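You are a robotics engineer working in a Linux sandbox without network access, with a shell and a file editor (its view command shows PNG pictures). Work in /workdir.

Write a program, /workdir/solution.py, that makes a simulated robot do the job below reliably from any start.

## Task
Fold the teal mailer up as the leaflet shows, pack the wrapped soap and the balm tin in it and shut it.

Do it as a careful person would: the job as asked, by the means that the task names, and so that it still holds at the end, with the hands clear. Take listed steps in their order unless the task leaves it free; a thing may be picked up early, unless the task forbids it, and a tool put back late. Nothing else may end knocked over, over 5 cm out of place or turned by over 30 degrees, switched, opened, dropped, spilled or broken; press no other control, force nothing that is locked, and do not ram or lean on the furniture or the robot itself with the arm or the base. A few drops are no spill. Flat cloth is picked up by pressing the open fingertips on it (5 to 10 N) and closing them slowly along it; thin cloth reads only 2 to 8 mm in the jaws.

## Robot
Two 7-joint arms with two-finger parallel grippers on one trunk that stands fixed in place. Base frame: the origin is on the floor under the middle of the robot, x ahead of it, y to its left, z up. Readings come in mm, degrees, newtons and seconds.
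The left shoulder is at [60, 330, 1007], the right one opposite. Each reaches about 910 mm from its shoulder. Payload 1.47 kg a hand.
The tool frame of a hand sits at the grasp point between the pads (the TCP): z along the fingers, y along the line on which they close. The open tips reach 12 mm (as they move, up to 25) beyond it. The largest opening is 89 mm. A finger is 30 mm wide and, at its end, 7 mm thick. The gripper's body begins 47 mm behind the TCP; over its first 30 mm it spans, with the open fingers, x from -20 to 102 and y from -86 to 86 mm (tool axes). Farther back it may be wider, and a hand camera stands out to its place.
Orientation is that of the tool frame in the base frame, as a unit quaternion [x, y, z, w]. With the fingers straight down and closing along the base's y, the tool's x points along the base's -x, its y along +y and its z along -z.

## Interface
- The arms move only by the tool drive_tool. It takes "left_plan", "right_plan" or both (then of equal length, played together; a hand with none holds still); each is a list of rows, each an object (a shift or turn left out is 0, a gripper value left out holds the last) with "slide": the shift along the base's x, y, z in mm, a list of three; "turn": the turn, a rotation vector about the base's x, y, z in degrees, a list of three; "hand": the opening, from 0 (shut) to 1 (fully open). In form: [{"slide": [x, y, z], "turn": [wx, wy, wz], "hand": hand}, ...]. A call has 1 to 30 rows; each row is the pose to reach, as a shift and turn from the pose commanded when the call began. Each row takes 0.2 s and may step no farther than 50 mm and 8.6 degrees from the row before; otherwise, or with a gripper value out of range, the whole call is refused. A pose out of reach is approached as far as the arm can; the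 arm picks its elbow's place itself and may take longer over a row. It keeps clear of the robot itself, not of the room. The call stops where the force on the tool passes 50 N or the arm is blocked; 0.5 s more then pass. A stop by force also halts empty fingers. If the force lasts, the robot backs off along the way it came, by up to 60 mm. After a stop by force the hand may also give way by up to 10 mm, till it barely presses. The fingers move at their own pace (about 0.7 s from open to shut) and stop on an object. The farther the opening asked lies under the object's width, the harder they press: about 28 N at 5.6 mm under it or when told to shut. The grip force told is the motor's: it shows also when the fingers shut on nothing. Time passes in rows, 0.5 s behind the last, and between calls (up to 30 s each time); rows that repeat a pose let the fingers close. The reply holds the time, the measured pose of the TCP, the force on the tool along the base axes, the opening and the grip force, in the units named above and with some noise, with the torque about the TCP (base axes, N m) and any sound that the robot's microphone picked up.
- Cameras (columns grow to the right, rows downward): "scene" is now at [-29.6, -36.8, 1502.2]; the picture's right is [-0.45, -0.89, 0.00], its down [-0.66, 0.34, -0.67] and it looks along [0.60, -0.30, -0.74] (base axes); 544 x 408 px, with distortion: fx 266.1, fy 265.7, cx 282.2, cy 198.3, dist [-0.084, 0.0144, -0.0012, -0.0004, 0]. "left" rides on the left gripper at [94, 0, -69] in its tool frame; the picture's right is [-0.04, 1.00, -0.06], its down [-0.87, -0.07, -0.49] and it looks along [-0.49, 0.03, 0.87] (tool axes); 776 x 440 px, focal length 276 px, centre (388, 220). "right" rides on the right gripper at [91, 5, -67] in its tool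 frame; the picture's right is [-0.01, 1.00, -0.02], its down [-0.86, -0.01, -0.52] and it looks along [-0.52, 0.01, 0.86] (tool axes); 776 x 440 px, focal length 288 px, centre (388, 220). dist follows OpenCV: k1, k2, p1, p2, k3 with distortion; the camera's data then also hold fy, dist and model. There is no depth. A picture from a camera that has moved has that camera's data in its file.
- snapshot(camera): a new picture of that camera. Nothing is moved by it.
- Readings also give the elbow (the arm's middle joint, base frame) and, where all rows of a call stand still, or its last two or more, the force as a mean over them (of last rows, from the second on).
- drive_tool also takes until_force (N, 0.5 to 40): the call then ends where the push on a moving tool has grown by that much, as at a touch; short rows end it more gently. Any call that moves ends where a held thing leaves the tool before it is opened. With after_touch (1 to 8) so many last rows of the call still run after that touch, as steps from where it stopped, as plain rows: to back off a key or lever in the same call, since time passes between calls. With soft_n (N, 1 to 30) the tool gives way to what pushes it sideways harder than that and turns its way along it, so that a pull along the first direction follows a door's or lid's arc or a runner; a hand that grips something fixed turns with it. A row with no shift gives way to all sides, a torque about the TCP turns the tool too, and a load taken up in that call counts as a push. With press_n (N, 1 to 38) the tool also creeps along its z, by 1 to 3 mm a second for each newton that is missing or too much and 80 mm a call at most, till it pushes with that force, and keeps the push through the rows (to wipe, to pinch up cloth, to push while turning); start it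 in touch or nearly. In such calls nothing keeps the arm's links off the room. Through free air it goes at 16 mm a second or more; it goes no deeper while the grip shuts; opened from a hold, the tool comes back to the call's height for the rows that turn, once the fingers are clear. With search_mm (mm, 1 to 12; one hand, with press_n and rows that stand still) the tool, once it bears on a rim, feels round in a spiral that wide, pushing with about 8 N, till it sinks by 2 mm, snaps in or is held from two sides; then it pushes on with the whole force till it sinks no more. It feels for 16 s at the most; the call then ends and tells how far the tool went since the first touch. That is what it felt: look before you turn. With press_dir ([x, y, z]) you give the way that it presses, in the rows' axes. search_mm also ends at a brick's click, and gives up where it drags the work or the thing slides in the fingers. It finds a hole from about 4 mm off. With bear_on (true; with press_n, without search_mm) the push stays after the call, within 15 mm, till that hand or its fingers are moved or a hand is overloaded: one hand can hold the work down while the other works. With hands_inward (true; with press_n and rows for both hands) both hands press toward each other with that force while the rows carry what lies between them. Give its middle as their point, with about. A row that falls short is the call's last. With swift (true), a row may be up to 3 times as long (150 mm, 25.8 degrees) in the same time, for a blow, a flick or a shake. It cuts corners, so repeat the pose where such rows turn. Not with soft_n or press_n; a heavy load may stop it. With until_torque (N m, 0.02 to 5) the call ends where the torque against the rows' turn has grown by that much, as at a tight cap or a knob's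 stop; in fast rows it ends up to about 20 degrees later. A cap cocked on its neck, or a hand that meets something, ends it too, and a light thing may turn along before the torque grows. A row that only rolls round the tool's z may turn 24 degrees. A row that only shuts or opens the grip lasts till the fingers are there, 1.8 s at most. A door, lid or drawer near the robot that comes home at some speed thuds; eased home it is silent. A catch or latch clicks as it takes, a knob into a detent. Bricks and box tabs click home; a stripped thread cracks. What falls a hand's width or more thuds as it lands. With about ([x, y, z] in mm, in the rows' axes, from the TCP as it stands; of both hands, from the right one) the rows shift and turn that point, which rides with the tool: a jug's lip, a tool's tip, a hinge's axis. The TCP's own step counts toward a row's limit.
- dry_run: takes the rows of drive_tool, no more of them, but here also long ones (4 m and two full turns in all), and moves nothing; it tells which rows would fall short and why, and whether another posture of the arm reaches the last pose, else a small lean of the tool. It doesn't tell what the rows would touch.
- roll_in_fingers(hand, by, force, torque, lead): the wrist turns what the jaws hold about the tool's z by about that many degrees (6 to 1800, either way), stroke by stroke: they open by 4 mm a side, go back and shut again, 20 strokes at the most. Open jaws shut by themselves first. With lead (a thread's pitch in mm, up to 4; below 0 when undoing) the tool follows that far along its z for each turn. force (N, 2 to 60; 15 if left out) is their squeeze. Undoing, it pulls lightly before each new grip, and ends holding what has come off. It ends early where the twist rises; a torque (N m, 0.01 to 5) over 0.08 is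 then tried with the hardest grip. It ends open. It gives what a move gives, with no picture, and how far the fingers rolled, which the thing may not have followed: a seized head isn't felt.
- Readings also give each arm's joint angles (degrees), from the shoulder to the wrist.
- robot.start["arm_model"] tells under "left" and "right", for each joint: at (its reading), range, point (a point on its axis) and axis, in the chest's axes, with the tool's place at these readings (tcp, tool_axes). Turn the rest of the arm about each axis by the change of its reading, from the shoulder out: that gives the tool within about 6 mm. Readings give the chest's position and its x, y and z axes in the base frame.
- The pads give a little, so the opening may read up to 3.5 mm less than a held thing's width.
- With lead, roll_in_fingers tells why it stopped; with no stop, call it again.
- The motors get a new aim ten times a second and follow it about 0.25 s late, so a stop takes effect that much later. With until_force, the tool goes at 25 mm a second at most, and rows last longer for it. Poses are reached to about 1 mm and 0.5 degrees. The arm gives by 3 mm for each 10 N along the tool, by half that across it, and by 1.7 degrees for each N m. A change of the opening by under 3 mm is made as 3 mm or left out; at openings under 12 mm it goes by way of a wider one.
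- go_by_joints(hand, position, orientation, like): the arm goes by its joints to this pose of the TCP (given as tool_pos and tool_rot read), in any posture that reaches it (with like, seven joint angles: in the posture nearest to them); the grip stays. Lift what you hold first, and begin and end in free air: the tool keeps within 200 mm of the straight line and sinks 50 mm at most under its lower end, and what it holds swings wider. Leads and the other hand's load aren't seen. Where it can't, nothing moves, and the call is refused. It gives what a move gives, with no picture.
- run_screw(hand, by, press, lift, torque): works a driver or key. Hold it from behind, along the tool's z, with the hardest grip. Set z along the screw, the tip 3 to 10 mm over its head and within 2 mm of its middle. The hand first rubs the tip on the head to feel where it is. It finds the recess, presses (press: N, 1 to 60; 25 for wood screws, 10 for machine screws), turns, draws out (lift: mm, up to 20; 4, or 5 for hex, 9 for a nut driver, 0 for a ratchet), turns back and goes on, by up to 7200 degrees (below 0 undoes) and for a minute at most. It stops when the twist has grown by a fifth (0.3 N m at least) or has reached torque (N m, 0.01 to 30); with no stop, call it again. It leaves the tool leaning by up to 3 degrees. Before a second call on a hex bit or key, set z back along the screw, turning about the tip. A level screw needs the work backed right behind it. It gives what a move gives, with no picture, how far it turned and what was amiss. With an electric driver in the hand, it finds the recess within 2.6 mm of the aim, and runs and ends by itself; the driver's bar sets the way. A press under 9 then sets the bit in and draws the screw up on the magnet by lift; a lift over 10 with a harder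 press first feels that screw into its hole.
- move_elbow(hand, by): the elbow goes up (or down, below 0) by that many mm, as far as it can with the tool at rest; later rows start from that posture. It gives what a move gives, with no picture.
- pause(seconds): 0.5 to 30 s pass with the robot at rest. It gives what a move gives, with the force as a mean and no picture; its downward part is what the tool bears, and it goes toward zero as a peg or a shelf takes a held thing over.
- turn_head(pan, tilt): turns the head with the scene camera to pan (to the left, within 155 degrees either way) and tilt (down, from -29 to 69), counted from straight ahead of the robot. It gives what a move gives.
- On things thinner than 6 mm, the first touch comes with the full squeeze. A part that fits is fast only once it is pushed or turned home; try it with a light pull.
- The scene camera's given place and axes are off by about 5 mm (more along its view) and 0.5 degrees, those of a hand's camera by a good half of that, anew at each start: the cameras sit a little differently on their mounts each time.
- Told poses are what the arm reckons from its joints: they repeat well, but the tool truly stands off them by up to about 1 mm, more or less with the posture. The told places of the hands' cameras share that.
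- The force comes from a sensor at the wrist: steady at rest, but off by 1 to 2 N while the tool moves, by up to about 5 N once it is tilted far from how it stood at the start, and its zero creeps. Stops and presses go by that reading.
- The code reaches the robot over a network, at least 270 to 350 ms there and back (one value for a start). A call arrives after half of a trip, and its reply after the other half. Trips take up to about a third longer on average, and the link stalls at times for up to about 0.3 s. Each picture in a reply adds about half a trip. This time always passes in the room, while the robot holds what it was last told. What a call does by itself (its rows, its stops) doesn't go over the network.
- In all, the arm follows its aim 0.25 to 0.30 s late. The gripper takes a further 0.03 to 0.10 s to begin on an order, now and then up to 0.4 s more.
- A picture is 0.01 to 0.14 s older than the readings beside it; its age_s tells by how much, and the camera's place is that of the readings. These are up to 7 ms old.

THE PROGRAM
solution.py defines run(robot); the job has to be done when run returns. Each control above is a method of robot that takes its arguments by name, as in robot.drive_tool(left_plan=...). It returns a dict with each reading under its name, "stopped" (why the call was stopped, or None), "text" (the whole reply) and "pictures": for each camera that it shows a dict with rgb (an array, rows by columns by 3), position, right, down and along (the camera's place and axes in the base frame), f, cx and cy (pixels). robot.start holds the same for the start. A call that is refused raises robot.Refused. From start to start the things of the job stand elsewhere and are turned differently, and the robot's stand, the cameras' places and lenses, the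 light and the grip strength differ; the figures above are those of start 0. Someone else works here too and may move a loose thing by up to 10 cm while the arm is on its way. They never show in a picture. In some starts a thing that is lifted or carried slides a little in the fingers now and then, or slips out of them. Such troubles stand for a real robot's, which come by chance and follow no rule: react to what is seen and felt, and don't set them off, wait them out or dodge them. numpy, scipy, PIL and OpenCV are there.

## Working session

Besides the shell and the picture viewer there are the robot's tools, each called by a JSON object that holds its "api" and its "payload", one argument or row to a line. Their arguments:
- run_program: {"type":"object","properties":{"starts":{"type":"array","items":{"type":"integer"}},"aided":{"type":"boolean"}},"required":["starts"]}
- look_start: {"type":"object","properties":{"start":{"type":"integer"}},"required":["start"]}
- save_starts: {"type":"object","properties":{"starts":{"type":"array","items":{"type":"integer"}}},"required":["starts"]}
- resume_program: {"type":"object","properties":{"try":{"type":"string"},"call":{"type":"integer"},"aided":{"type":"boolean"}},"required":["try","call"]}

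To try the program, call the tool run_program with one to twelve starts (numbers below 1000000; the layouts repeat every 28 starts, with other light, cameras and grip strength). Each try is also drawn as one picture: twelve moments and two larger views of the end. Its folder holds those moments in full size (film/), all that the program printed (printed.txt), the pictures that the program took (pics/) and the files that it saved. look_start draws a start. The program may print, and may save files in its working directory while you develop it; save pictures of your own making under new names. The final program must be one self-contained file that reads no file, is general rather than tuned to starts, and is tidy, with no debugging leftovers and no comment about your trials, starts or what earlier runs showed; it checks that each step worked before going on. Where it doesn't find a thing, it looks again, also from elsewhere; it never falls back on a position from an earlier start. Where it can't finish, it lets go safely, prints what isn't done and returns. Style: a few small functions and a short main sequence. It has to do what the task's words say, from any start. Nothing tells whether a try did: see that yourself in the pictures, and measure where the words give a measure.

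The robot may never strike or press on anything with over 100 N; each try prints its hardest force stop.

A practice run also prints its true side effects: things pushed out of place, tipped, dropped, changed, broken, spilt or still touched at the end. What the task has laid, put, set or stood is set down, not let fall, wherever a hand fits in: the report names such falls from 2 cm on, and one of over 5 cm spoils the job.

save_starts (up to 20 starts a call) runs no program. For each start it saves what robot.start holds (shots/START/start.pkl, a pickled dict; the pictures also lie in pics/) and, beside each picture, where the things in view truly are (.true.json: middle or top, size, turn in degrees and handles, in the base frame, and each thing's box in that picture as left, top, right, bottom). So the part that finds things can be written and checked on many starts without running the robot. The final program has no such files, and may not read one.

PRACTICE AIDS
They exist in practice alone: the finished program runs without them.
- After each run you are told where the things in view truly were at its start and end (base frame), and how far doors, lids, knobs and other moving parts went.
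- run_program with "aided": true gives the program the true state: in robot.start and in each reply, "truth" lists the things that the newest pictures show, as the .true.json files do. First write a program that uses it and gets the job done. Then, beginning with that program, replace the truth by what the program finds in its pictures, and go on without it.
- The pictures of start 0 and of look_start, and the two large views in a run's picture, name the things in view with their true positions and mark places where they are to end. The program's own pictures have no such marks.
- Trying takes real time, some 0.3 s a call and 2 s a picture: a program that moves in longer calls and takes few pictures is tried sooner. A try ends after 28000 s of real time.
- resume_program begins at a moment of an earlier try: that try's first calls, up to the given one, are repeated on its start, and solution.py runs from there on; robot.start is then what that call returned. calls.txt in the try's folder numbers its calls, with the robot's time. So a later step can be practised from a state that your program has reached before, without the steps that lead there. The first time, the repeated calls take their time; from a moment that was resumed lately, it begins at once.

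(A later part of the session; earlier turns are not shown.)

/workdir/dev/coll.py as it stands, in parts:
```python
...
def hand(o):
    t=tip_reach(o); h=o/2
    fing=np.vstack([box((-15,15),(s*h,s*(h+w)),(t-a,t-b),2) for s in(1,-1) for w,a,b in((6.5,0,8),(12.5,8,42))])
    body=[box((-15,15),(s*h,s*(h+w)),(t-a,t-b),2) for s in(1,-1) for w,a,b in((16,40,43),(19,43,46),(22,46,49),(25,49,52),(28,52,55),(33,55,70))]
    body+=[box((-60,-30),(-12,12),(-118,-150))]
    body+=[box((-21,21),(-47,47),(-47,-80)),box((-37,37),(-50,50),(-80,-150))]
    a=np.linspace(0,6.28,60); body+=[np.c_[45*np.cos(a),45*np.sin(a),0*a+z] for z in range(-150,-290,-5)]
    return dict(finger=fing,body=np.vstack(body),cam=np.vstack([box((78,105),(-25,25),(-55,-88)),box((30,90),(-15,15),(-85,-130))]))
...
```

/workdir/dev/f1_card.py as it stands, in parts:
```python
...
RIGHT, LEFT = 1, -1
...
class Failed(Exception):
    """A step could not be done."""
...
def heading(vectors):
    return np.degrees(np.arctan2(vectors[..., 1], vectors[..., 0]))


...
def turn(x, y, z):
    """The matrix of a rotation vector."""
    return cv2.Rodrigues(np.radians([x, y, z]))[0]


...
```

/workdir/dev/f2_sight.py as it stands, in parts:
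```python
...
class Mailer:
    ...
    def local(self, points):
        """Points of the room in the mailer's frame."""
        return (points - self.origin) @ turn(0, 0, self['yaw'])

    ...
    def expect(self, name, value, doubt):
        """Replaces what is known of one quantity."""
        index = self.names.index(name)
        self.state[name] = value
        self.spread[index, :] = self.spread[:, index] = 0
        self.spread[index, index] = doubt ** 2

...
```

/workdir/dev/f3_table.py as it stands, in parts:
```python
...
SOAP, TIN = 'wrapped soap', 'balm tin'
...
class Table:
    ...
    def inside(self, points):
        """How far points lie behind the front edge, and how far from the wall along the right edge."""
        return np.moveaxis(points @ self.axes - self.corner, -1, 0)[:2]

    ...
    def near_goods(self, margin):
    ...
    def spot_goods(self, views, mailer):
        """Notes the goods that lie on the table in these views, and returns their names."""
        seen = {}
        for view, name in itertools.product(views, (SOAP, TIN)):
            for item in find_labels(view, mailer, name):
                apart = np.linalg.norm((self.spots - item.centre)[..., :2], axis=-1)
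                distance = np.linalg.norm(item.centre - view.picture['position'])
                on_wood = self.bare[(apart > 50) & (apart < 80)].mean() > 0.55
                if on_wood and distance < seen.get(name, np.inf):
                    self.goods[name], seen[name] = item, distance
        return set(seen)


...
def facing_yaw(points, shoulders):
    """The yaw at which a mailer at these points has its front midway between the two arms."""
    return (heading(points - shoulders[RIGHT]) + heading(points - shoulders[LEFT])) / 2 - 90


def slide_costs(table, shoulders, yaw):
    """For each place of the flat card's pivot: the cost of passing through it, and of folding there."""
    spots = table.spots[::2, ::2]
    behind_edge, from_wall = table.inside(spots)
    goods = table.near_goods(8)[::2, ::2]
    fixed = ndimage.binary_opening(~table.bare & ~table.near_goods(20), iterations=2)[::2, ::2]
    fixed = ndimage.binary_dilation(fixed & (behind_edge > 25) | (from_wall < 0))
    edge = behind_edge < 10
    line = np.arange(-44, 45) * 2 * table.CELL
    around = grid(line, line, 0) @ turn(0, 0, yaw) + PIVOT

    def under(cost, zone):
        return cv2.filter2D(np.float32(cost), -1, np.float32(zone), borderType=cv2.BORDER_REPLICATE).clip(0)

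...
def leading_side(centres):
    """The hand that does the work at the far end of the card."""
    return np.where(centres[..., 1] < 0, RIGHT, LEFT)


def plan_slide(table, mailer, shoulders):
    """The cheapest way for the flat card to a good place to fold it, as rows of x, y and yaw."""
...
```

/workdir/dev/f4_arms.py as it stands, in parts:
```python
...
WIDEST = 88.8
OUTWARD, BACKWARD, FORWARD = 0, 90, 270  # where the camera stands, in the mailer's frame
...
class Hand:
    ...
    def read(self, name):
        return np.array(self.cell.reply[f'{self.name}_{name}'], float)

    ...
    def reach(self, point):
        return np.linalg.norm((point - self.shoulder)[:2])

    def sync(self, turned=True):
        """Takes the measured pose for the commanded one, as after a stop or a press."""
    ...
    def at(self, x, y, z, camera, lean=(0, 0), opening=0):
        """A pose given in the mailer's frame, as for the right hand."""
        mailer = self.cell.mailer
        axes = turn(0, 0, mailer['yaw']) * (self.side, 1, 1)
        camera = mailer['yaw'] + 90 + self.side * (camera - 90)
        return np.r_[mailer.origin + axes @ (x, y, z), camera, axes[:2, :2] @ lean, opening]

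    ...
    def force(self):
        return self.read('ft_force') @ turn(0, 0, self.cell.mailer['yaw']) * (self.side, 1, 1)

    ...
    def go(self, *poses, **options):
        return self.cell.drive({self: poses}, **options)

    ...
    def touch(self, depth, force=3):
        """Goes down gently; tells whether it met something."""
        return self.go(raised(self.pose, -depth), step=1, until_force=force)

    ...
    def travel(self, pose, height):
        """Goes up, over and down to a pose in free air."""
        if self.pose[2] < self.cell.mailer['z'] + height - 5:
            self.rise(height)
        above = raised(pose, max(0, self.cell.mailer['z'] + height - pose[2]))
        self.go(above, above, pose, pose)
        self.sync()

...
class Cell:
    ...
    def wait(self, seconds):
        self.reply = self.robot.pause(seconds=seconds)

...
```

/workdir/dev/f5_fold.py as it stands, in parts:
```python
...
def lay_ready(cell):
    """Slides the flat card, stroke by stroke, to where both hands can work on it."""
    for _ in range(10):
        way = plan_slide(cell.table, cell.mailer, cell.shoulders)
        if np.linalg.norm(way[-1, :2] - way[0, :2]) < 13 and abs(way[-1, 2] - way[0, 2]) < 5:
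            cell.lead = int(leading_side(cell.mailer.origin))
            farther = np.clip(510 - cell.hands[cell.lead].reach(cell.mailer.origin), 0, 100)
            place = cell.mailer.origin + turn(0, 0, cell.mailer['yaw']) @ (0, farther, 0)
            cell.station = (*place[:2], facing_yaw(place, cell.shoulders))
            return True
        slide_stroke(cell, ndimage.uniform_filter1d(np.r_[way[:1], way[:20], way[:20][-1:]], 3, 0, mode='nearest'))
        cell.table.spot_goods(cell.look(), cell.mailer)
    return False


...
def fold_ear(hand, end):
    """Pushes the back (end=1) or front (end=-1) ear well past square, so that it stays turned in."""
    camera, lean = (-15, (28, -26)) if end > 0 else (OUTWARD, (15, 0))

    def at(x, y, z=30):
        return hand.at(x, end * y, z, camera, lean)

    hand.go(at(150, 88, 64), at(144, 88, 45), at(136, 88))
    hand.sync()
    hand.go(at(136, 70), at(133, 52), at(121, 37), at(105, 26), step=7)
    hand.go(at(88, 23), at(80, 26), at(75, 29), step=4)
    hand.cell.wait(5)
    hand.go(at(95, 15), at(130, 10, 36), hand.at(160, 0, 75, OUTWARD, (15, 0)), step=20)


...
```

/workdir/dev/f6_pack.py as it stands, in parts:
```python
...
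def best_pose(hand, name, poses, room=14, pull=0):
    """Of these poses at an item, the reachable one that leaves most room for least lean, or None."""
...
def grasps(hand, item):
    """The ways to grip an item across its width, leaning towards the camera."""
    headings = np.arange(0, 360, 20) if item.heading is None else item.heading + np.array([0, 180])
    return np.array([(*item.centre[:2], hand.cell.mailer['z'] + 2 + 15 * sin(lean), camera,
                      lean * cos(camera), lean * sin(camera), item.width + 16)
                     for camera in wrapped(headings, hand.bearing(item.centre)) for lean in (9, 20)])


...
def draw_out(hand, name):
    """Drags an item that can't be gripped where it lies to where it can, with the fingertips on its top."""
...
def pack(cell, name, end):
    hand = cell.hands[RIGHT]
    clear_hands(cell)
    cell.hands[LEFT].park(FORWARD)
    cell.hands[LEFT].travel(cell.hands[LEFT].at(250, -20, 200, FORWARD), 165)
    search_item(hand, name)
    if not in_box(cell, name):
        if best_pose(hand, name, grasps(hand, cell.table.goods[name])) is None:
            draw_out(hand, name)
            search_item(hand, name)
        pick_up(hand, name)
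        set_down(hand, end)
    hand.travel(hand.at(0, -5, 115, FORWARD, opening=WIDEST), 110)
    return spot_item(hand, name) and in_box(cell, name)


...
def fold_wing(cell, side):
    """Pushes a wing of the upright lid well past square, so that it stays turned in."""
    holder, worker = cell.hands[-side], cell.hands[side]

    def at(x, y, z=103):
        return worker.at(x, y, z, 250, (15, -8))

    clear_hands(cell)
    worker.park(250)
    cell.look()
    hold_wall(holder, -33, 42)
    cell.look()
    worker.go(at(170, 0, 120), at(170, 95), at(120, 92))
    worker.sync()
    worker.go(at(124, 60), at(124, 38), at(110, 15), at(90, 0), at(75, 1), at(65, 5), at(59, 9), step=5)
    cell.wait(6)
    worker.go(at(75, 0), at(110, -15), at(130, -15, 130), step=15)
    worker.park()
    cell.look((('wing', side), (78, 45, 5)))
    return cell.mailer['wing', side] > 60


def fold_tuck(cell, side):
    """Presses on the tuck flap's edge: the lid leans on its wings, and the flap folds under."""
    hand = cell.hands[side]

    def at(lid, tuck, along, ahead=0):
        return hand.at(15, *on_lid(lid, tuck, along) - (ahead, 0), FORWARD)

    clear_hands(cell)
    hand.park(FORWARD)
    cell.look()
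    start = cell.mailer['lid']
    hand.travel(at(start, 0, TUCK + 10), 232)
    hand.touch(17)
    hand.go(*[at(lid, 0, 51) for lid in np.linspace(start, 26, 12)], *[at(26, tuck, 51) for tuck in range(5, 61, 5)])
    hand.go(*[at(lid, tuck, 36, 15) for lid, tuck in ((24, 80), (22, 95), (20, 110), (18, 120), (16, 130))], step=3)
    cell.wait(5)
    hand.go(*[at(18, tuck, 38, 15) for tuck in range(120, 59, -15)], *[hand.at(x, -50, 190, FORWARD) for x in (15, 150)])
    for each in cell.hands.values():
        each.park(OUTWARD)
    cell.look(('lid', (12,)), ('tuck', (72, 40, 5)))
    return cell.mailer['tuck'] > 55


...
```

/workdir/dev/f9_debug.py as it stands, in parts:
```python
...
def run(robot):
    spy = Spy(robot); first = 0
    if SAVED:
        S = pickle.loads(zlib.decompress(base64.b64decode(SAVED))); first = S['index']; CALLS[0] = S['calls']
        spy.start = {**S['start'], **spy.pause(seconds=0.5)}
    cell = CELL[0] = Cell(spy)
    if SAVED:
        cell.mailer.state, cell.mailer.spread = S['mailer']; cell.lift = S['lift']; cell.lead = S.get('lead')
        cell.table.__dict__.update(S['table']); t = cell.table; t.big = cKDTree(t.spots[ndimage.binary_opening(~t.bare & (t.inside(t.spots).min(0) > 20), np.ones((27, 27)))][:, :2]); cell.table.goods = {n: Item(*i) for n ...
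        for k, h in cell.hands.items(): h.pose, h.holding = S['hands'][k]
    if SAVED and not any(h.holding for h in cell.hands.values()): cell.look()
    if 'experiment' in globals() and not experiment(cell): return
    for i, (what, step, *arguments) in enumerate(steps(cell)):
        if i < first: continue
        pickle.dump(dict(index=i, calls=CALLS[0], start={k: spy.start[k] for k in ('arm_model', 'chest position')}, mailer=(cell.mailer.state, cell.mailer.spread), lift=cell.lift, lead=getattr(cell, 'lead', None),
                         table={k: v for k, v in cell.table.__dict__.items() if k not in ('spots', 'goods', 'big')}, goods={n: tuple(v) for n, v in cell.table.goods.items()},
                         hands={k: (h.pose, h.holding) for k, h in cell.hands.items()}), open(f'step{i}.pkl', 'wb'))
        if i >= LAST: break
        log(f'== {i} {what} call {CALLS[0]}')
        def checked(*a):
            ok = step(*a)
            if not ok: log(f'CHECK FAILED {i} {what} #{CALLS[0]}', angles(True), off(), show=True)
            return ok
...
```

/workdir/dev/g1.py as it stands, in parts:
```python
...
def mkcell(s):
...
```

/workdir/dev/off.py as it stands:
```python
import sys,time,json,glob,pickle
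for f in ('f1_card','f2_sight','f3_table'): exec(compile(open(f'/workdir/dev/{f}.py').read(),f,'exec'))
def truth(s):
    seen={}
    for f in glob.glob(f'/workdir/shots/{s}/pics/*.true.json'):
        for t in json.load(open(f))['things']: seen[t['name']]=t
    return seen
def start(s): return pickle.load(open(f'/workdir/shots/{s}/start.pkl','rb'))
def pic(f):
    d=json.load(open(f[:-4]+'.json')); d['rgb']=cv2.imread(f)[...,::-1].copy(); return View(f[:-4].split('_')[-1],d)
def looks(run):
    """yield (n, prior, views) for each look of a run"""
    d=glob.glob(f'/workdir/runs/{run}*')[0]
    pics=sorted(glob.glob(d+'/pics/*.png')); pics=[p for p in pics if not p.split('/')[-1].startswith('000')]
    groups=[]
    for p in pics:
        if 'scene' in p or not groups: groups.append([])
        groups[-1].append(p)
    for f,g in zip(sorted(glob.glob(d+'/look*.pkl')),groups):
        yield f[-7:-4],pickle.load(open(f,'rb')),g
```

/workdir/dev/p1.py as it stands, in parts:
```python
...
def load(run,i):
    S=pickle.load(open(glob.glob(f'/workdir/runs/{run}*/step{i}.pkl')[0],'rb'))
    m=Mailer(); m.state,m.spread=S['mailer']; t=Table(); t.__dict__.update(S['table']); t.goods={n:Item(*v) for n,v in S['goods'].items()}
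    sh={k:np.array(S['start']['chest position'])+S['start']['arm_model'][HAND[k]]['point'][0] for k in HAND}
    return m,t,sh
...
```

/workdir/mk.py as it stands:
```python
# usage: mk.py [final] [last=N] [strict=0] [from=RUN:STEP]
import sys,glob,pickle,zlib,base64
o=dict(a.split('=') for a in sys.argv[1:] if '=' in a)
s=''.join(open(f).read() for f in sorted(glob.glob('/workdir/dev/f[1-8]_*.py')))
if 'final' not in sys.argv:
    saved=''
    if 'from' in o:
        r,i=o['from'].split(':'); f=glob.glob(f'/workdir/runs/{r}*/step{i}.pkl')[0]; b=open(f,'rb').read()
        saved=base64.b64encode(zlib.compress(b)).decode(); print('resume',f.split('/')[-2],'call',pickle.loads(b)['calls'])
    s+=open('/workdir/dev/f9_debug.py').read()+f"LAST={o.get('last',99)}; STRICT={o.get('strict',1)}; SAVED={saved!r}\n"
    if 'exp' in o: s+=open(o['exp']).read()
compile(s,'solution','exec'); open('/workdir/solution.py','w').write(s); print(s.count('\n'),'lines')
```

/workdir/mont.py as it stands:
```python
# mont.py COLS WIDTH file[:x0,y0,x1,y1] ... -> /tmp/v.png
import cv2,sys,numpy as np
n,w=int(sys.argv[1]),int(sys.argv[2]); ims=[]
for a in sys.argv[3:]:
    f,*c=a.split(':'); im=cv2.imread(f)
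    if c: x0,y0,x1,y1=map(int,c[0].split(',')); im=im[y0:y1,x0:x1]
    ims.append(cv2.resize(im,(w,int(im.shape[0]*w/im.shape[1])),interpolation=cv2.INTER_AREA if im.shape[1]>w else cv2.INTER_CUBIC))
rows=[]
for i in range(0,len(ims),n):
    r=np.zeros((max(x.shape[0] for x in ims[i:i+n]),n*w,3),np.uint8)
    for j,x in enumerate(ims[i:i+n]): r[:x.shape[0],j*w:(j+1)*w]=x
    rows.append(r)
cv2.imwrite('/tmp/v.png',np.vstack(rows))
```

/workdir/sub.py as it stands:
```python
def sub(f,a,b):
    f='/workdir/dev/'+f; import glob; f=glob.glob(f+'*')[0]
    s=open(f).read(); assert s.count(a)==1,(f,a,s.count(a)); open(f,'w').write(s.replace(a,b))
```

```bash
cd /workdir && ls runs/083_start6/pics | head -30 | tr '\n' ' '; grep -n snapshot runs/083_start6/calls.txt | sed -n '60,90p' | cut -c1-80; ls runs/083_start21/pics | tail -32 | tr '\n' ' '
```

```text
000_left.json 000_left.png 000_right.json 000_right.png 000_scene.json 000_scene.png 006_scene.json 006_scene.png 007_right.json 007_right.png 008_left.json 008_left.png 018_scene.json 018_scene.png 019_right.json 019_right.png 020_left.json 020_left.png 036_scene.json 036_scene.png 037_right.json 037_right.png 038_left.json 038_left.png 054_scene.json 054_scene.png 055_right.json 055_right.png 056_left.json 056_left.png 240:240 598.3 s snapshot
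241:241 598.8 s snapshot
266:266 662.8 s snapshot
267:267 663.3 s snapshot
268:268 663.8 s snapshot
274:274 675.0 s snapshot
275:275 675.5 s snapshot
276:276 676.0 s snapshot
300:300 729.5 s snapshot
301:301 730.0 s snapshot
302:302 730.4 s snapshot
306:306 737.6 s snapshot
308:308 739.9 s snapshot
320:320 759.6 s snapshot
321:321 760.1 s snapshot
322:322 760.5 s snapshot
325:325 767.7 s snapshot
326:326 768.1 s snapshot
327:327 768.6 s snapshot
330:330 773.8 s snapshot
331:331 774.3 s snapshot
332:332 774.8 s snapshot
335:335 781.0 s snapshot
336:336 781.5 s snapshot
337:337 782.0 s snapshot
340:340 787.0 s snapshot
341:341 787.5 s snapshot
342:342 788.0 s snapshot
345:345 793.1 s snapshot
346:346 793.6 s snapshot
347:347 794.1 s snapshot
478_left.json 478_left.png 490_scene.json 490_scene.png 491_right.json 491_right.png 492_left.json 492_left.png 499_scene.json 499_scene.png 500_right.json 500_right.png 501_left.json 501_left.png 513_scene.json 513_scene.png 514_right.json 514_right.png 515_left.json 515_left.png 522_scene.json 522_scene.png 523_right.json 523_right.png 524_left.json 524_left.png 536_scene.json 536_scene.png 537_right.json 537_right.png 538_left.json 538_left.png 
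```

```bash
cd /workdir && grep -h "fold_tuck:1419\|fold_tuck:.* H\[" runs/08[0-3]*/log.txt | cut -c1-100; python3 mont.py 2 700 runs/083_start6/pics/376_scene.png runs/083_start6/pics/377_right.png runs/083_start6/pics/398_right.png runs/083_start6/pics/408_right.png; cat /tmp/p1.py
```

```text
#441 1049s checked/fold_tuck:1372 H[-1,-1,3]  D[-1,1,0] -0
#468 1084s checked/fold_tuck:1372 H[0,-1,3]  D[1,3,-1] 0
#478 1061s checked/fold_tuck:1372 H[0,-2,3]  D[-1,2,0] 0
#444 1021s checked/fold_tuck:1372 H[0,0,3]  D[1,2,0] 0
#538 1180s checked/fold_tuck:1394 H[0,-2,3]  D[0,1,0] -0
#539 1185s checked/fold_tuck:1419 H[-1,-1,2]  D[-2,5,1] -0
#473 1108s checked/fold_tuck:1419 H[1,-1,3]  D[-1,0,1] -0
#446 1015s checked/fold_tuck:1419 H[-1,-1,4]  D[1,3,0] 0
#469 1076s checked/fold_tuck:1419  D[-1,-1,3] 1 t3
#492 1132s checked/fold_tuck:1419  D[0,0,3] 1 t3
#459 1084s checked/fold_tuck:1419 H[0,-3,3] H[-1,-1,-2]  D[0,5,0] 0
#465 1040s checked/fold_tuck:1419 H[0,-2,3]  D[-1,6,0] 1
exec(open('/workdir/dev/off.py').read())
def load(run,i):
    S=pickle.load(open(glob.glob(f'/workdir/runs/{run}*/step{i}.pkl')[0],'rb'))
    m=Mailer(); m.state,m.spread=S['mailer']; t=Table(); t.__dict__.update(S['table']); t.goods={n:Item(*v) for n,v in S['goods'].items()}
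    sh={k:np.array(S['start']['chest position'])+S['start']['arm_model'][HAND[k]]['point'][0] for k in HAND}
    return m,t,sh
def draw(m,t,way):
    im=np.zeros((*t.bare.shape,3),np.uint8); im[t.bare]=(90,90,90); im[t.wood]=(60,110,160); im[t.near_goods(0)]=(200,0,200)
    im=cv2.resize(im,None,fx=2,fy=2,interpolation=0)
    for w,c in [(w,(0,255,255)) for w in way[::10]]+[(way[0],(0,255,0)),(way[-1],(0,0,255))]:
        for *_,o in PANELS.values():
            p=np.array(o)@turn(0,0,w[2])[:2,:2].T+w[:2]
            if c!=(0,255,255): cv2.polylines(im,[np.int32(np.c_[(p[:,1]+850)/2,p[:,0]/2])],True,c,1)
    return im[::-1,::-1][100:450,200:750]
if __name__=='__main__':
  ims=[]
  for i in (2,3):
    m,t,sh=load(sys.argv[1],i); way=plan_slide(t,m,sh); print(len(way),way[[0,-1]].round(),sh,t.corner,heading(t.axes[:,0])); ims.append(draw(m,t,way))
  cv2.imwrite('/tmp/v.png',np.hstack(ims))
```

View /tmp/v.png

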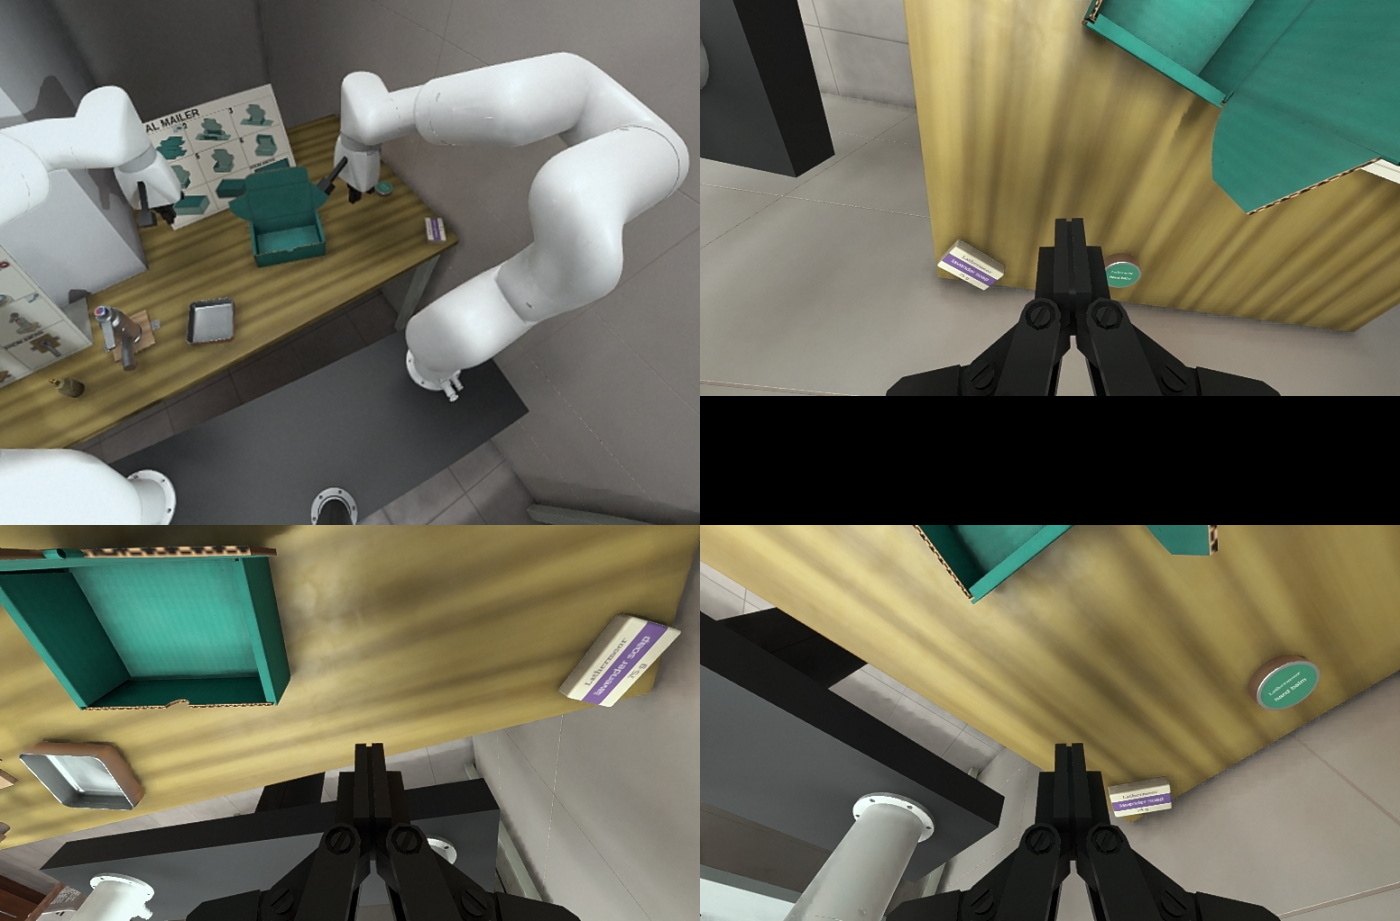

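```bash
cd /workdir && cat dev/g1.py dev/g3.py; cat dev/off.py; cat dev/margins.py | head -40
```

```text
exec(open('/workdir/dev/off.py').read())
for f in ('f4_arms','f5_fold','f6_pack'): exec(compile(open(f'/workdir/dev/{f}.py').read(),f,'exec'))
import os
class Rb: pass
def mkcell(s):
    r=Rb(); r.start=start(s); c=Cell(r); f=f'/tmp/cell{s}.pkl'
    views=[View(k,p) for k,p in r.start['pictures'].items()]
    if os.path.exists(f): c.mailer.state,c.mailer.spread=pickle.load(open(f,'rb')); c.table.survey(views,c.mailer)
    else: find_card(c); pickle.dump((c.mailer.state,c.mailer.spread),open(f,'wb'))
    T=truth(s)
    for n in (SOAP,TIN):
        t=T[n]; c.table.goods[n]=Item(np.r_[t['centre'][:2],c.mailer['z']+19],t['yaw'] if n==SOAP else None,t['size'][1],t['size'][0])
    return c,T,views
if __name__=='__main__':
  for s in range(28):
    c,T,views=mkcell(s); out=[]
    for v in views:
        gb=v.hue[...,0]-v.hue[...,1]; P=c.table.goods[TIN].centre+grid(np.arange(-14,15,2),np.arange(-14,15,2),0)
        if v.at(v.layers,c.mailer.state,P)[...,0].mean()>0.5: out.append('%.2f'%(np.median(v.at(gb,c.mailer.state,P))-np.median(gb[v.layers[...,0]>.5])))
    way=plan_slide(c.table,c.mailer,c.shoulders); c.mailer.state.update(zip(('x','y','yaw'),way[-1]))
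    c.table.big=cKDTree([[9999,9999]]); h=c.hands[RIGHT]
    for n in (SOAP,TIN):
        g=c.table.goods[n]; d=f"{n[-4:]} L{c.mailer.local(g.centre)[:2].round().astype(int)} w{c.table.inside(g.centre)[1]:.0f}"
        try: p=plan_grasp(h,n); out.append(f"{d} lean{np.hypot(*p[4:6]):.0f} c{clearance(c,p,n):.0f} q7={h.chain.solve(p)[0][6]:.0f}")
        except Failed: out.append(d+' NONE')
        del c.table.goods[n]
    print(s,way[-1].round().astype(int),*out,flush=True)
exec(open('/tmp/g1.py').read().split("if __name__")[0])
def come_down(h,n,p):
    global P; P=p
    raise Failed('NONE' if p is None else f"draw way{heading(p[4:6]):.0f} lean{np.hypot(*p[4:6]):.0f} c{clearance(c,p,n):.0f} q={h.chain.solve(p)[0].round()[2:]}")
for s in map(int,sys.argv[1:]) if sys.argv[1:] else range(28):
    c,T,views=mkcell(s); out=[]; G=c.table.goods
    way=plan_slide(c.table,c.mailer,c.shoulders); c.mailer.state.update(zip(('x','y','yaw'),way[-1]))
    lead=int(leading_side(c.mailer.origin)); r=c.hands[lead].reach(c.mailer.origin)
    place = c.mailer.origin + turn(0, 0, c.mailer['yaw']) @ (0, np.clip(480-r,0,70), 0); c.mailer.state.update(x=place[0],y=place[1],yaw=facing_yaw(place,c.shoulders))
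    c.table.big=cKDTree([[9999,9999]]); h=c.hands[RIGHT]
    for n in (SOAP,TIN):
        p=best_pose(h,n,grasps(h,G[n])); d=f'| {n[-4:]} r{h.reach(G[n].centre):.0f} w{c.table.inside(G[n].centre)[1]:.0f}'
        if p is None:
            try: draw_out(h,n)
            except Failed as e: out.append(f'{d} {e}')
        else: out.append(f'{d} c{clearance(c,p,n):.0f}')
        del G[n]
    print(s,way[-1].round().astype(int),f'r{r:.0f}',*out,flush=True)
import sys,time,json,glob,pickle
for f in ('f1_card','f2_sight','f3_table'): exec(compile(open(f'/workdir/dev/{f}.py').read(),f,'exec'))
def truth(s):
    seen={}
    for f in glob.glob(f'/workdir/shots/{s}/pics/*.true.json'):
        for t in json.load(open(f))['things']: seen[t['name']]=t
    return seen
def start(s): return pickle.load(open(f'/workdir/shots/{s}/start.pkl','rb'))
def pic(f):
    d=json.load(open(f[:-4]+'.json')); d['rgb']=cv2.imread(f)[...,::-1].copy(); return View(f[:-4].split('_')[-1],d)
def looks(run):
    """yield (n, prior, views) for each look of a run"""
    d=glob.glob(f'/workdir/runs/{run}*')[0]
    pics=sorted(glob.glob(d+'/pics/*.png')); pics=[p for p in pics if not p.split('/')[-1].startswith('000')]
    groups=[]
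    for p in pics:
        if 'scene' in p or not groups: groups.append([])
        groups[-1].append(p)
    for f,g in zip(sorted(glob.glob(d+'/look*.pkl')),groups):
        yield f[-7:-4],pickle.load(open(f,'rb')),g
exec(open('/workdir/dev/off.py').read()); exec(open('/workdir/dev/f4_arms.py').read())
import collections
C={k:Chain(start(0),k) for k in HAND}
T=collections.defaultdict(list)
for pre in sys.argv[1:]:
  for d in sorted(glob.glob(f'/workdir/runs/{pre}*')):
    st='?'
    for l in open(d+'/log.txt'):
        if l.startswith('=='): st=l.split()[1]
        if not l.startswith('#'): continue
        for h,q in re.findall(r' ([lr])\[[^]]*\] F\S* o\d+ q\[([^]]*)\]',l):
            q=np.array(q.split(','),float); k=1 if h=='r' else -1
            P=C[k].forward(q)[2]
            T[int(st),l.split()[2],h].append((d.split('start')[-1],l.split()[0],q,P[3:6,1].min()))
for key,v in sorted(T.items()):
    bad=[f"{s}{n}:q3={q[2]:.0f},q4={q[3]:.0f},q7={q[6]:.0f},y={y:.0f}" for s,n,q,y in v if abs(q[6])>168 or abs(q[2])>35 or q[3]>165 or y<-500]
    if bad: print(*key,*bad[:3])
```

```bash
cd /workdir && cp dev/g1.py /tmp/g1.py; cat > dev/st.py <<'E'
exec(open('/workdir/dev/g1.py').read().split("if __name__")[0])
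W={}
for s in range(28):
    c,T,views=mkcell(s)
    way=plan_slide(c.table,c.mailer,c.shoulders); c.mailer.state.update(zip(('x','y','yaw'),way[-1])); W[s]=way[-1]
    lead=int(leading_side(c.mailer.origin)); r=c.hands[lead].reach(c.mailer.origin); rf=c.hands[-lead].reach(c.mailer.origin)
    place = c.mailer.origin + turn(0, 0, c.mailer['yaw']) @ (0, np.clip(510-r,0,100), 0)
    print(s,way[-1].round().astype(int),f'near{r:.0f} far{rf:.0f} ->',place[:2].round(),f'far{c.hands[-lead].reach(place):.0f}',*[f"{n[:5]}{c.mailer.local(np.array(T[n]['centre']))[:2].round().astype(int)}" for n in ('scrap tin',SOAP,TIN) if n in T],flush=True)
pickle.dump(W,open('/workdir/dev/ways.pkl','wb'))
E
python3 dev/st.py; grep -h "look" runs/083_start13/log.txt | sed -n '5,14p' | cut -c1-80
```

```text
0 [ 541 -169 -105] near508 far693 -> [ 544. -169.] far695 scrap[-297  -45] wrapp[231 217] balm [348  -1]
1 [ 530  -82 -102] near531 far624 -> [530. -82.] far624 scrap[-182 -165] wrapp[310 226] balm [249 -58]
2 [ 530 -171 -105] near496 far687 -> [ 543. -175.] far699 scrap[-262 -160] wrapp[279 133] balm [189 239]
3 [573  94 -63] near565 far665 -> [573.  94.] far665 scrap[-362   14] wrapp[268 -44] balm [239 189]
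4 [436  -7 -91] near495 far505 -> [451.  -8.] far516 wrapp[313  66] balm [242 -90]
5 [ 494 -107 -101] near488 far616 -> [ 516. -112.] far635 scrap[-258 -110] wrapp[274  25] balm [334  98]
6 [ 489 -221 -121] near443 far699 -> [ 547. -256.] far762 scrap[-211 -278] wrapp[285  83] balm [194 232]
7 [428 -60 -95] near456 far536 -> [482. -66.] far578 wrapp[198 131] balm [324  95]
8 [ 501 -214 -112] near456 far700 -> [ 551. -234.] far748 scrap[-173 -187] wrapp[293 173] balm [367  87]
9 [ 458 -102  -99] near458 far587 -> [ 509. -110.] far628 scrap[-263 -119] wrapp[265 185] balm [259  85]
10 [ 475  -88 -101] near481 far589 -> [504. -93.] far613 scrap[-298  -83] wrapp[293 130] balm [205  92]
11 [413  -9 -89] near477 far489 -> [446.  -9.] far513 wrapp[194 262] balm [380 227]
12 [ 513 -184 -105] near476 far686 -> [ 546. -193.] far714 scrap[-226 -174] wrapp[279  63] balm [267 212]
13 [ 460 -191 -117] near424 far657 -> [ 537. -231.] far736 scrap[-182 -184] wrapp[273 135] balm [253 279]
14 [ 502 -193 -107] near463 far685 -> [ 547. -207.] far725 wrapp[208 198] balm [263 -64]
15 [ 448 -176 -105] near418 far638 -> [ 538. -201.] far714 scrap[-250  -68] wrapp[457 -48] balm [309 -60]
16 [ 492 -179 -104] near458 far668 -> [ 543. -192.] far711 scrap[-293  -48] wrapp[319  28] balm [253 101]
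17 [ 494 -186 -107] near457 far674 -> [ 544. -201.] far719 scrap[-220 -150] wrapp[405  30] balm [306 103]
18 [ 514 -187 -107] near476 far688 -> [ 546. -197.] far717 scrap[-198 -158] wrapp[363 -19] balm [228 143]
19 [ 504 -209 -107] near460 far699 -> [ 552. -224.] far741 scrap[-248 -129] wrapp[340 106] balm [279 233]
20 [ 463 -144 -106] near444 far622 -> [ 527. -161.] far678 scrap[-247 -130] wrapp[322  17] balm [261 112]
21 [594 127 -58] near571 far703 -> [594. 127.] far703 scrap[-365    5] wrapp[269  87] balm [177 -95]
22 [406 -60 -94] near439 far521 -> [477. -64.] far574 wrapp[352 139] balm [411  17]
23 [ 488 -110  -81] near481 far613 -> [ 516. -105.] far630 scrap[-300   18] wrapp[ 189 -103] balm [333 -56]
24 [ 507 -133 -100] near488 far643 -> [ 528. -137.] far661 scrap[-265  -95] wrapp[277 146] balm [295 270]
25 [ 430 -112 -114] near429 far577 -> [ 504. -145.] far650 wrapp[324  31] balm [223  96]
26 [422 -95 -97] near432 far559 -> [ 500. -105.] far619 scrap[-275  -48] wrapp[339  82] balm [385 -63]
27 [557 141 -69] near532 far685 -> [557. 141.] far685 scrap[-362  -40] wrapp[306 -19] balm [242 176]
  look54 [391.5,-232.5,732.6,-72.9]  c0.02 |  D[-1,0,1] -0
  look68 [399.9,-247.9,732.6,-88.7]  c0.02 |  D[0,-1,1] -0
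  look82 [455.2,-193.8,732.6,-110.9]  c0.02 |  D[-1,0,1] -0
  look96 [460.4,-191.2,732.6,-115.6]  c0.02 |  D[-1,-1,1] -0
  look107 [459.7,-190.5,732.6,-115.5]  c0.02 |  D[-1,0,1] -1
  look127 [456.0,-191.2,732.6,-115.6]  c0.10 |  D[0,0,1] -0
  look138 [457.9,-193.3,732.6,-115.7]  c0.03 |  D[0,-1,1] -0
  look154 [457.8,-193.6,732.6,-115.8]  c0.09 |  D[0,-1,1] -0
  look166 [455.1,-190.6,732.6,-116.0]  c0.07 |  D[-1,0,1] -0
  look174 [454.7,-190.7,732.6,-115.9]  c0.07 |  D[-1,0,1] -0
```

```bash
cd /workdir && cat > /tmp/ed.py <<'E'
import sys; sys.path.insert(0,'/workdir')
from sub import sub
sub('f5', """            farther = np.clip(510 - cell.hands[cell.lead].reach(cell.mailer.origin), 0, 100)
            place = cell.mailer.origin + turn(0, 0, cell.mailer['yaw']) @ (0, farther, 0)
            cell.station = (*place[:2], facing_yaw(place, cell.shoulders))
""", """            cell.station = station_near(cell.mailer.origin, cell.shoulders)
""")
sub('f3', """def slide_costs(""", '''def station_near(point, shoulders):
    """An x, y and yaw for the box near this point, neither too close to one arm nor too far from the other."""
    y = np.clip(point[1], -160, 160)
    near, far = sorted(abs(y - shoulder[1]) for shoulder in shoulders.values())
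    x = np.clip(point[0], *shoulders[RIGHT][0] + np.sqrt([510 ** 2 - near ** 2, 695 ** 2 - far ** 2]))
    return x, y, facing_yaw(np.array([x, y, 0]), shoulders)


def slide_costs(''')
sub('f3', """                on_wood = self.bare[(apart > 50) & (apart < 80)].mean() > 0.55
                if on_wood and distance < seen.get(name, np.inf):
                    self.goods[name], seen[name] = item, distance
""", """                around = self.bare[(apart > 50) & (apart < 80) & (self.inside(self.spots).min(0) > 10)]
                on_table = self.inside(item.centre).min() > 0 and around.mean() > 0.6
                if on_table and distance < seen.get(name, np.inf):
                    self.goods[name], seen[name] = item, distance
        self.bare |= self.near_goods(20)
""")
sub('f3', "~table.bare & ~table.near_goods(20), iterations=2)", "~table.bare, iterations=2)")
sub('f6', """    worker.go(at(124, 60), at(124, 38), at(110, 15), at(90, 0), at(75, 1), at(65, 5), at(59, 9), step=5)
    cell.wait(6)
""", """    way = [at(124, 38), at(110, 15), at(90, 0), at(75, 1), at(65, 5), at(59, 9)]
    if worker.go(at(124, 60), *way, step=5, until_force=10):  # the lid has come along: let it spring back
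        cell.wait(3)
        worker.go(at(110, -5), at(145, 10), at(135, 38), step=15)
        worker.sync()
        worker.go(*way, step=5, until_force=12)
    cell.wait(6)
""")
sub('f6', """    cell.wait(5)
    hand.go(*[at(18, tuck, 38, 15)""", """    cell.wait(5)
    resisted = 1.5 < hand.force()[2] - free < 8
    hand.go(*[at(18, tuck, 38, 15)""")
sub('f6', """    hand.touch(17)
""", """    free = hand.force()[2]
    hand.touch(17)
""")
sub('f6', "    return cell.mailer['tuck'] > 55\n", """    if resisted:
        cell.mailer.expect('tuck', 73, 3)
    return cell.mailer['tuck'] > 55
""")
sub('f6', "hand.travel(hand.at(0, -5, 115, FORWARD, opening=WIDEST), 110)", "hand.travel(hand.at(0, -15, 115, FORWARD, (0, -8), WIDEST), 110)")
E
python3 /tmp/ed.py; sed -n '/pack the balm/,/fold the right wing/p' runs/083_start0/log.txt | sed 's/ q\[[^]]*\]//g' | cut -c1-150 | tail -12; ls runs/083_start0/pics/*png | tail -62 | head -12 | tr '\n' ' '
```

```text
#407 924s pick_up/grip:653 r[339.9,-9.6,6.3] F[0.2,-0.3,-0.3] o56  D[0,0,0] -0
#408 926s set_down/rise:661 r[340.0,-9.7,161.6] F[-0.2,-0.1,-0.7] o56  D[0,0,0] -0
#409 929s park/travel:669 r[175.4,-29.0,173.7] F[0.2,0.0,-0.8] o56  D[0,0,0] -0
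#410 932s park/swing:676 r[175.3,-30.5,172.9] F[-0.1,0.1,-0.9] o56  D[0,0,0] -0
#411 935s pack/set_down:1345 r[27.0,0.0,76.8] F[0.1,-0.2,-0.9] o56  D[0,0,0] -0
#412 939s pack/set_down:1347 r[39.2,4.3,27.0] F[0.3,-0.3,-0.4] o56  D[0,0,0] -0
#413 943s set_down/touch:658 r[39.3,3.8,14.0] F[0.8,-0.1,-0.2] o56  D[0,0,0] -0
#414 944s set_down/grip:653 r[38.0,4.1,14.1] F[0.2,-1.1,2.5] o63  D[0,0,0] -0
#415 946s pack/set_down:1355 r[25.9,-10.8,99.7] F[0.7,-0.6,-1.2] o63  D[0,0,0] -0
#416 948s travel/rise:661 r[25.4,-10.1,109.9] F[0.4,-0.3,-0.6] o63  D[0,0,0] -0
#417 950s pack/travel:669 r[-0.3,-5.1,115.6] F[-0.4,-0.2,-0.7] o89 l=5 D[0,0,2] -0 t2
== 14 fold the right wing call 418
runs/083_start0/pics/413_right.png runs/083_start0/pics/428_right.png runs/083_start0/pics/435_scene.png runs/083_start0/pics/436_right.png runs/083_start0/pics/437_left.png runs/083_start0/pics/441_right.png runs/083_start0/pics/443_right.png runs/083_start0/pics/457_right.png runs/083_start0/pics/463_scene.png runs/083_start0/pics/464_right.png runs/083_start0/pics/465_left.png runs/083_start0/pics/471_scene.png 
```

```bash
cd /workdir && python3 mont.py 2 600 runs/083_start0/pics/428_right.png runs/083_start0/pics/457_right.png runs/083_start0/pics/443_right.png runs/083_start0/pics/413_right.png; sed -n '/pack the wrapped/,/pack the balm/p' runs/083_start0/log.txt | sed 's/ q\[[^]]*\]//g' | cut -c1-130 | grep -v travel | head -40
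```

```text
== 12 pack the wrapped soap call 307
#309 752s let_go/grip:653 r[90.0,-7.6,25.0] F[0.0,-0.1,-0.6] o22  D[-1,-1,0] -0
#313 759s park/swing:676 l[175.2,-30.2,172.2] F[-0.9,-0.2,-0.2] o0  D[-1,-1,0] -0
  look315 [546.2,-177.7,741.7,-104.9]  c0.04 |  D[-1,0,0] -0
#320 771s park/swing:676 r[174.6,-30.5,172.2] F[-0.2,-0.1,-0.1] o0  D[-1,0,0] -0
  look320 [545.4,-176.7,741.7,-104.8]  c0.02 |  D[0,1,0] -0
#325 778s park/swing:676 r[174.8,-30.0,172.0] F[-0.1,0.0,-0.4] o0  D[0,1,0] -0
  look325 [546.4,-177.2,741.7,-105.1]  c0.02 |  D[0,0,0] 0
#330 786s park/swing:676 r[175.1,-30.0,172.0] F[0.0,0.0,-0.3] o0  D[0,0,0] 0
  look330 [546.0,-177.4,741.7,-105.1]  c0.03 |  D[0,0,0] 0
#335 792s park/swing:676 r[175.5,-31.0,172.3] F[0.1,-0.2,-0.4] o0  D[0,0,0] 0
#338 797s pick_up/come_down:1298 r[223.1,211.8,74.8] F[-0.3,-0.3,-0.4] o68  D[0,0,0] 0
#340 799s pick_up/come_down:1298 r[222.9,211.9,26.6] F[0.1,-0.2,-0.5] o68  D[0,0,0] 0
#341 802s pack/pick_up:1328 r[223.0,212.0,4.7] F[-0.2,-0.4,-0.2] o68  D[0,0,0] 0
#342 804s pick_up/grip:653 r[223.0,212.0,4.5] F[-0.3,-0.2,-0.3] o43  D[0,0,0] 0
#349 816s park/swing:676 l[175.0,-29.6,171.6] F[-0.8,-0.4,0.0] o0  D[0,0,0] 0
  look351 [545.9,-176.8,741.7,-105.3]  c0.03 |  D[0,0,0] 0
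#356 826s park/swing:676 r[174.7,-30.3,172.1] F[0.3,0.1,-0.5] o0  D[0,0,0] 0
  look356 [545.5,-176.6,741.7,-104.8]  c0.02 |  D[0,1,0] -0
#361 832s park/swing:676 r[174.8,-29.8,172.3] F[0.0,0.0,-0.5] o0  D[0,1,0] -0
  look361 [546.6,-177.0,741.7,-105.1]  c0.02 |  D[0,-1,0] 0
#366 840s park/swing:676 r[174.9,-30.1,172.4] F[-0.3,0.0,0.0] o0  D[0,-1,0] 0
  look366 [546.1,-177.4,741.7,-105.1]  c0.03 |  D[0,0,0] 0
#371 849s park/swing:676 r[175.4,-30.4,171.8] F[-0.1,0.1,0.0] o0  D[0,0,0] 0
#374 855s pick_up/come_down:1298 r[296.3,248.3,74.7] F[0.0,-0.2,-0.5] o62  D[0,0,0] 0
#376 857s pick_up/come_down:1298 r[296.2,247.8,26.8] F[-0.1,0.0,-0.1] o62  D[0,0,0] 0
#377 860s pack/pick_up:1328 r[296.3,248.3,4.2] F[0.1,-0.2,-0.4] o62  D[0,0,0] 0
#378 862s pick_up/grip:653 r[296.2,248.2,5.0] F[-0.1,-0.1,-0.7] o52  D[0,0,0] 0
#379 864s set_down/rise:661 r[296.3,248.3,161.4] F[-0.1,0.3,-0.5] o52  D[0,0,0] 0
#381 876s park/swing:676 r[175.6,-30.3,173.1] F[0.1,-0.1,-0.8] o52  D[0,0,0] 0
#382 879s pack/set_down:1345 r[-23.2,0.2,76.6] F[-0.1,0.1,-0.9] o52  D[0,0,0] 0
#383 883s pack/set_down:1347 r[-33.7,3.1,20.5] F[-0.4,0.3,-1.3] o52  D[0,0,0] 0
#384 886s set_down/touch:658 r[-34.7,3.6,9.9] F[0.1,-0.2,-0.4] o52  D[0,0,0] 0
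#385 888s set_down/grip:653 r[-34.6,3.4,9.6] F[-0.5,-0.1,0.3] o59  D[0,0,0] 0
#386 890s pack/set_down:1355 r[-20.2,-10.7,100.0] F[0.0,-0.1,-0.4] o59  D[0,0,0] 0
== 13 pack the balm tin call 389
```

View /tmp/v.png

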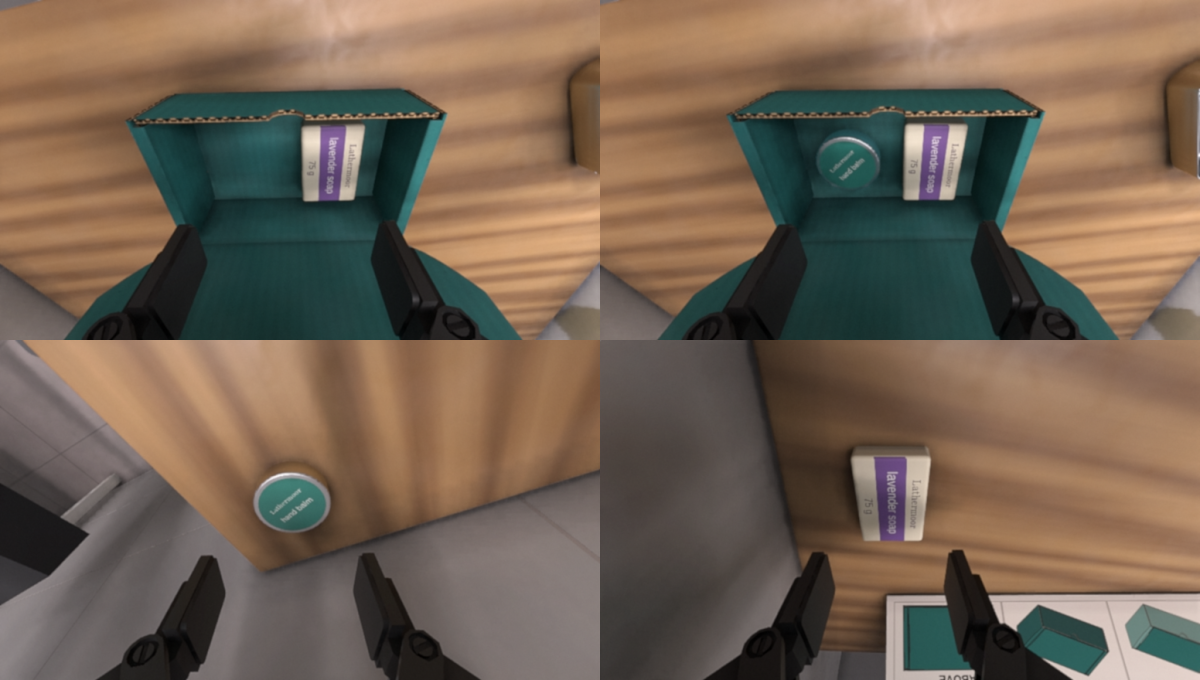

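```bash
cd /workdir && cat > /tmp/ed.py <<'E'
import sys; sys.path.insert(0,'/workdir')
from sub import sub
sub('f6', "hand.travel(hand.at(0, -15, 115, FORWARD, (0, -8), WIDEST), 110)", "hand.travel(hand.at(0, -5, 135, FORWARD, opening=WIDEST), 135)")
sub('f6', "for height in (70, 22):", "for height in (70, 24, 22):")
E
python3 /tmp/ed.py; cat > dev/g4.py <<'E'
exec(open('/workdir/dev/g1.py').read().split("if __name__")[0])
W=pickle.load(open('/workdir/dev/ways.pkl','rb'))
def come_down(h,n,p):
    raise Failed('NONE' if p is None else f"draw{heading(p[4:6]):.0f}/{np.hypot(*p[4:6]):.0f}")
rng=np.random.default_rng(1); tot=bad=0
for s in map(int,sys.argv[2:]) if sys.argv[2:] else range(28):
    rng=np.random.default_rng(s)
    c,T,views=mkcell(s); out=[]; G=c.table.goods
    c.mailer.state.update(zip(('x','y','yaw'),station_near(W[s],c.shoulders)))
    c.table.big=cKDTree([[9999,9999]]); h=c.hands[RIGHT]
    for n in (SOAP,TIN):
        g0=G[n]; k=0
        while k<=int(sys.argv[1]):
            G[n]=g0._replace(centre=g0.centre+(k>0)*(turn(0,0,rng.uniform(0,360))@(rng.uniform(50,100),0,0)))
            L=np.abs(c.mailer.local(G[n].centre))
            if k and (c.table.inside(G[n].centre).min()<30 or L[0]<130 and L[1]<95 or any(np.linalg.norm(G[o].centre-G[n].centre)<65 for o in G if o!=n)): continue
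            k+=1; tot+=1
            p=best_pose(h,n,grasps(h,G[n])); d=f'| {n[-4:]}{k-1} r{h.reach(G[n].centre):.0f} w{c.table.inside(G[n].centre)[1]:.0f} e{c.table.inside(G[n].centre)[0]:.0f} L{c.mailer.local(G[n].centre)[:2].round().astype(int)}'
            if p is None:
                try: draw_out(h,n)
                except Failed as e:
                    if 'NONE' in str(e): bad+=1; out.append(f'{d} {e}')
                    else: out.append('D' if k==1 else 'd')
        del G[n]
    print(s,*out,flush=True)
print(bad,tot)
E
time (python3 dev/g4.py 5 $(seq 0 13) > /tmp/a.txt & python3 dev/g4.py 5 $(seq 14 27) > /tmp/b.txt; wait); cat /tmp/a.txt /tmp/b.txt
```

```text
0 d
1 d
2 D d d
3 d d D d d |  tin3 r937 w48 e409 L[174 356] NONE |  tin4 r850 w161 e338 L[ 98 247] NONE
4 d d d
5 d
6 d d
7 D | soap4 r474 w274 e272 L[146  38] NONE | soap5 r495 w283 e292 L[133  56] NONE d
8 d
9
10 d d
11
12 d
13
4 168
14 d d
15 D d d d
16 d d d d
17
18 d d d
19 d
20 d d
21 D d | soap2 r761 w114 e231 L[185 146] NONE | soap3 r853 w117 e324 L[146 231] NONE | soap4 r854 w30 e308 L[232 249] NONE d
22 d d
23
24 d d
25 d d
26 d
27 D d |  tin3 r876 w105 e354 L[210 282] NONE d |  tin5 r900 w144 e383 L[163 298] NONE
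5 168
real	1m27.732s
user	2m45.575s
sys	0m0.318s
```

```bash
cd /workdir && python3 - <<'E'
import sys; sys.path.insert(0,'/workdir')
from sub import sub
sub('f9', "cell.lead = S.get('lead')\n", "cell.lead = S.get('lead'); cell.station = S.get('station') or station_near(cell.mailer.origin, cell.shoulders)\n")
sub('f9', "lead=getattr(cell, 'lead', None),", "lead=cell.lead, station=cell.station,")
E
python3 mk.py strict=0
```

```text
1645 lines
```

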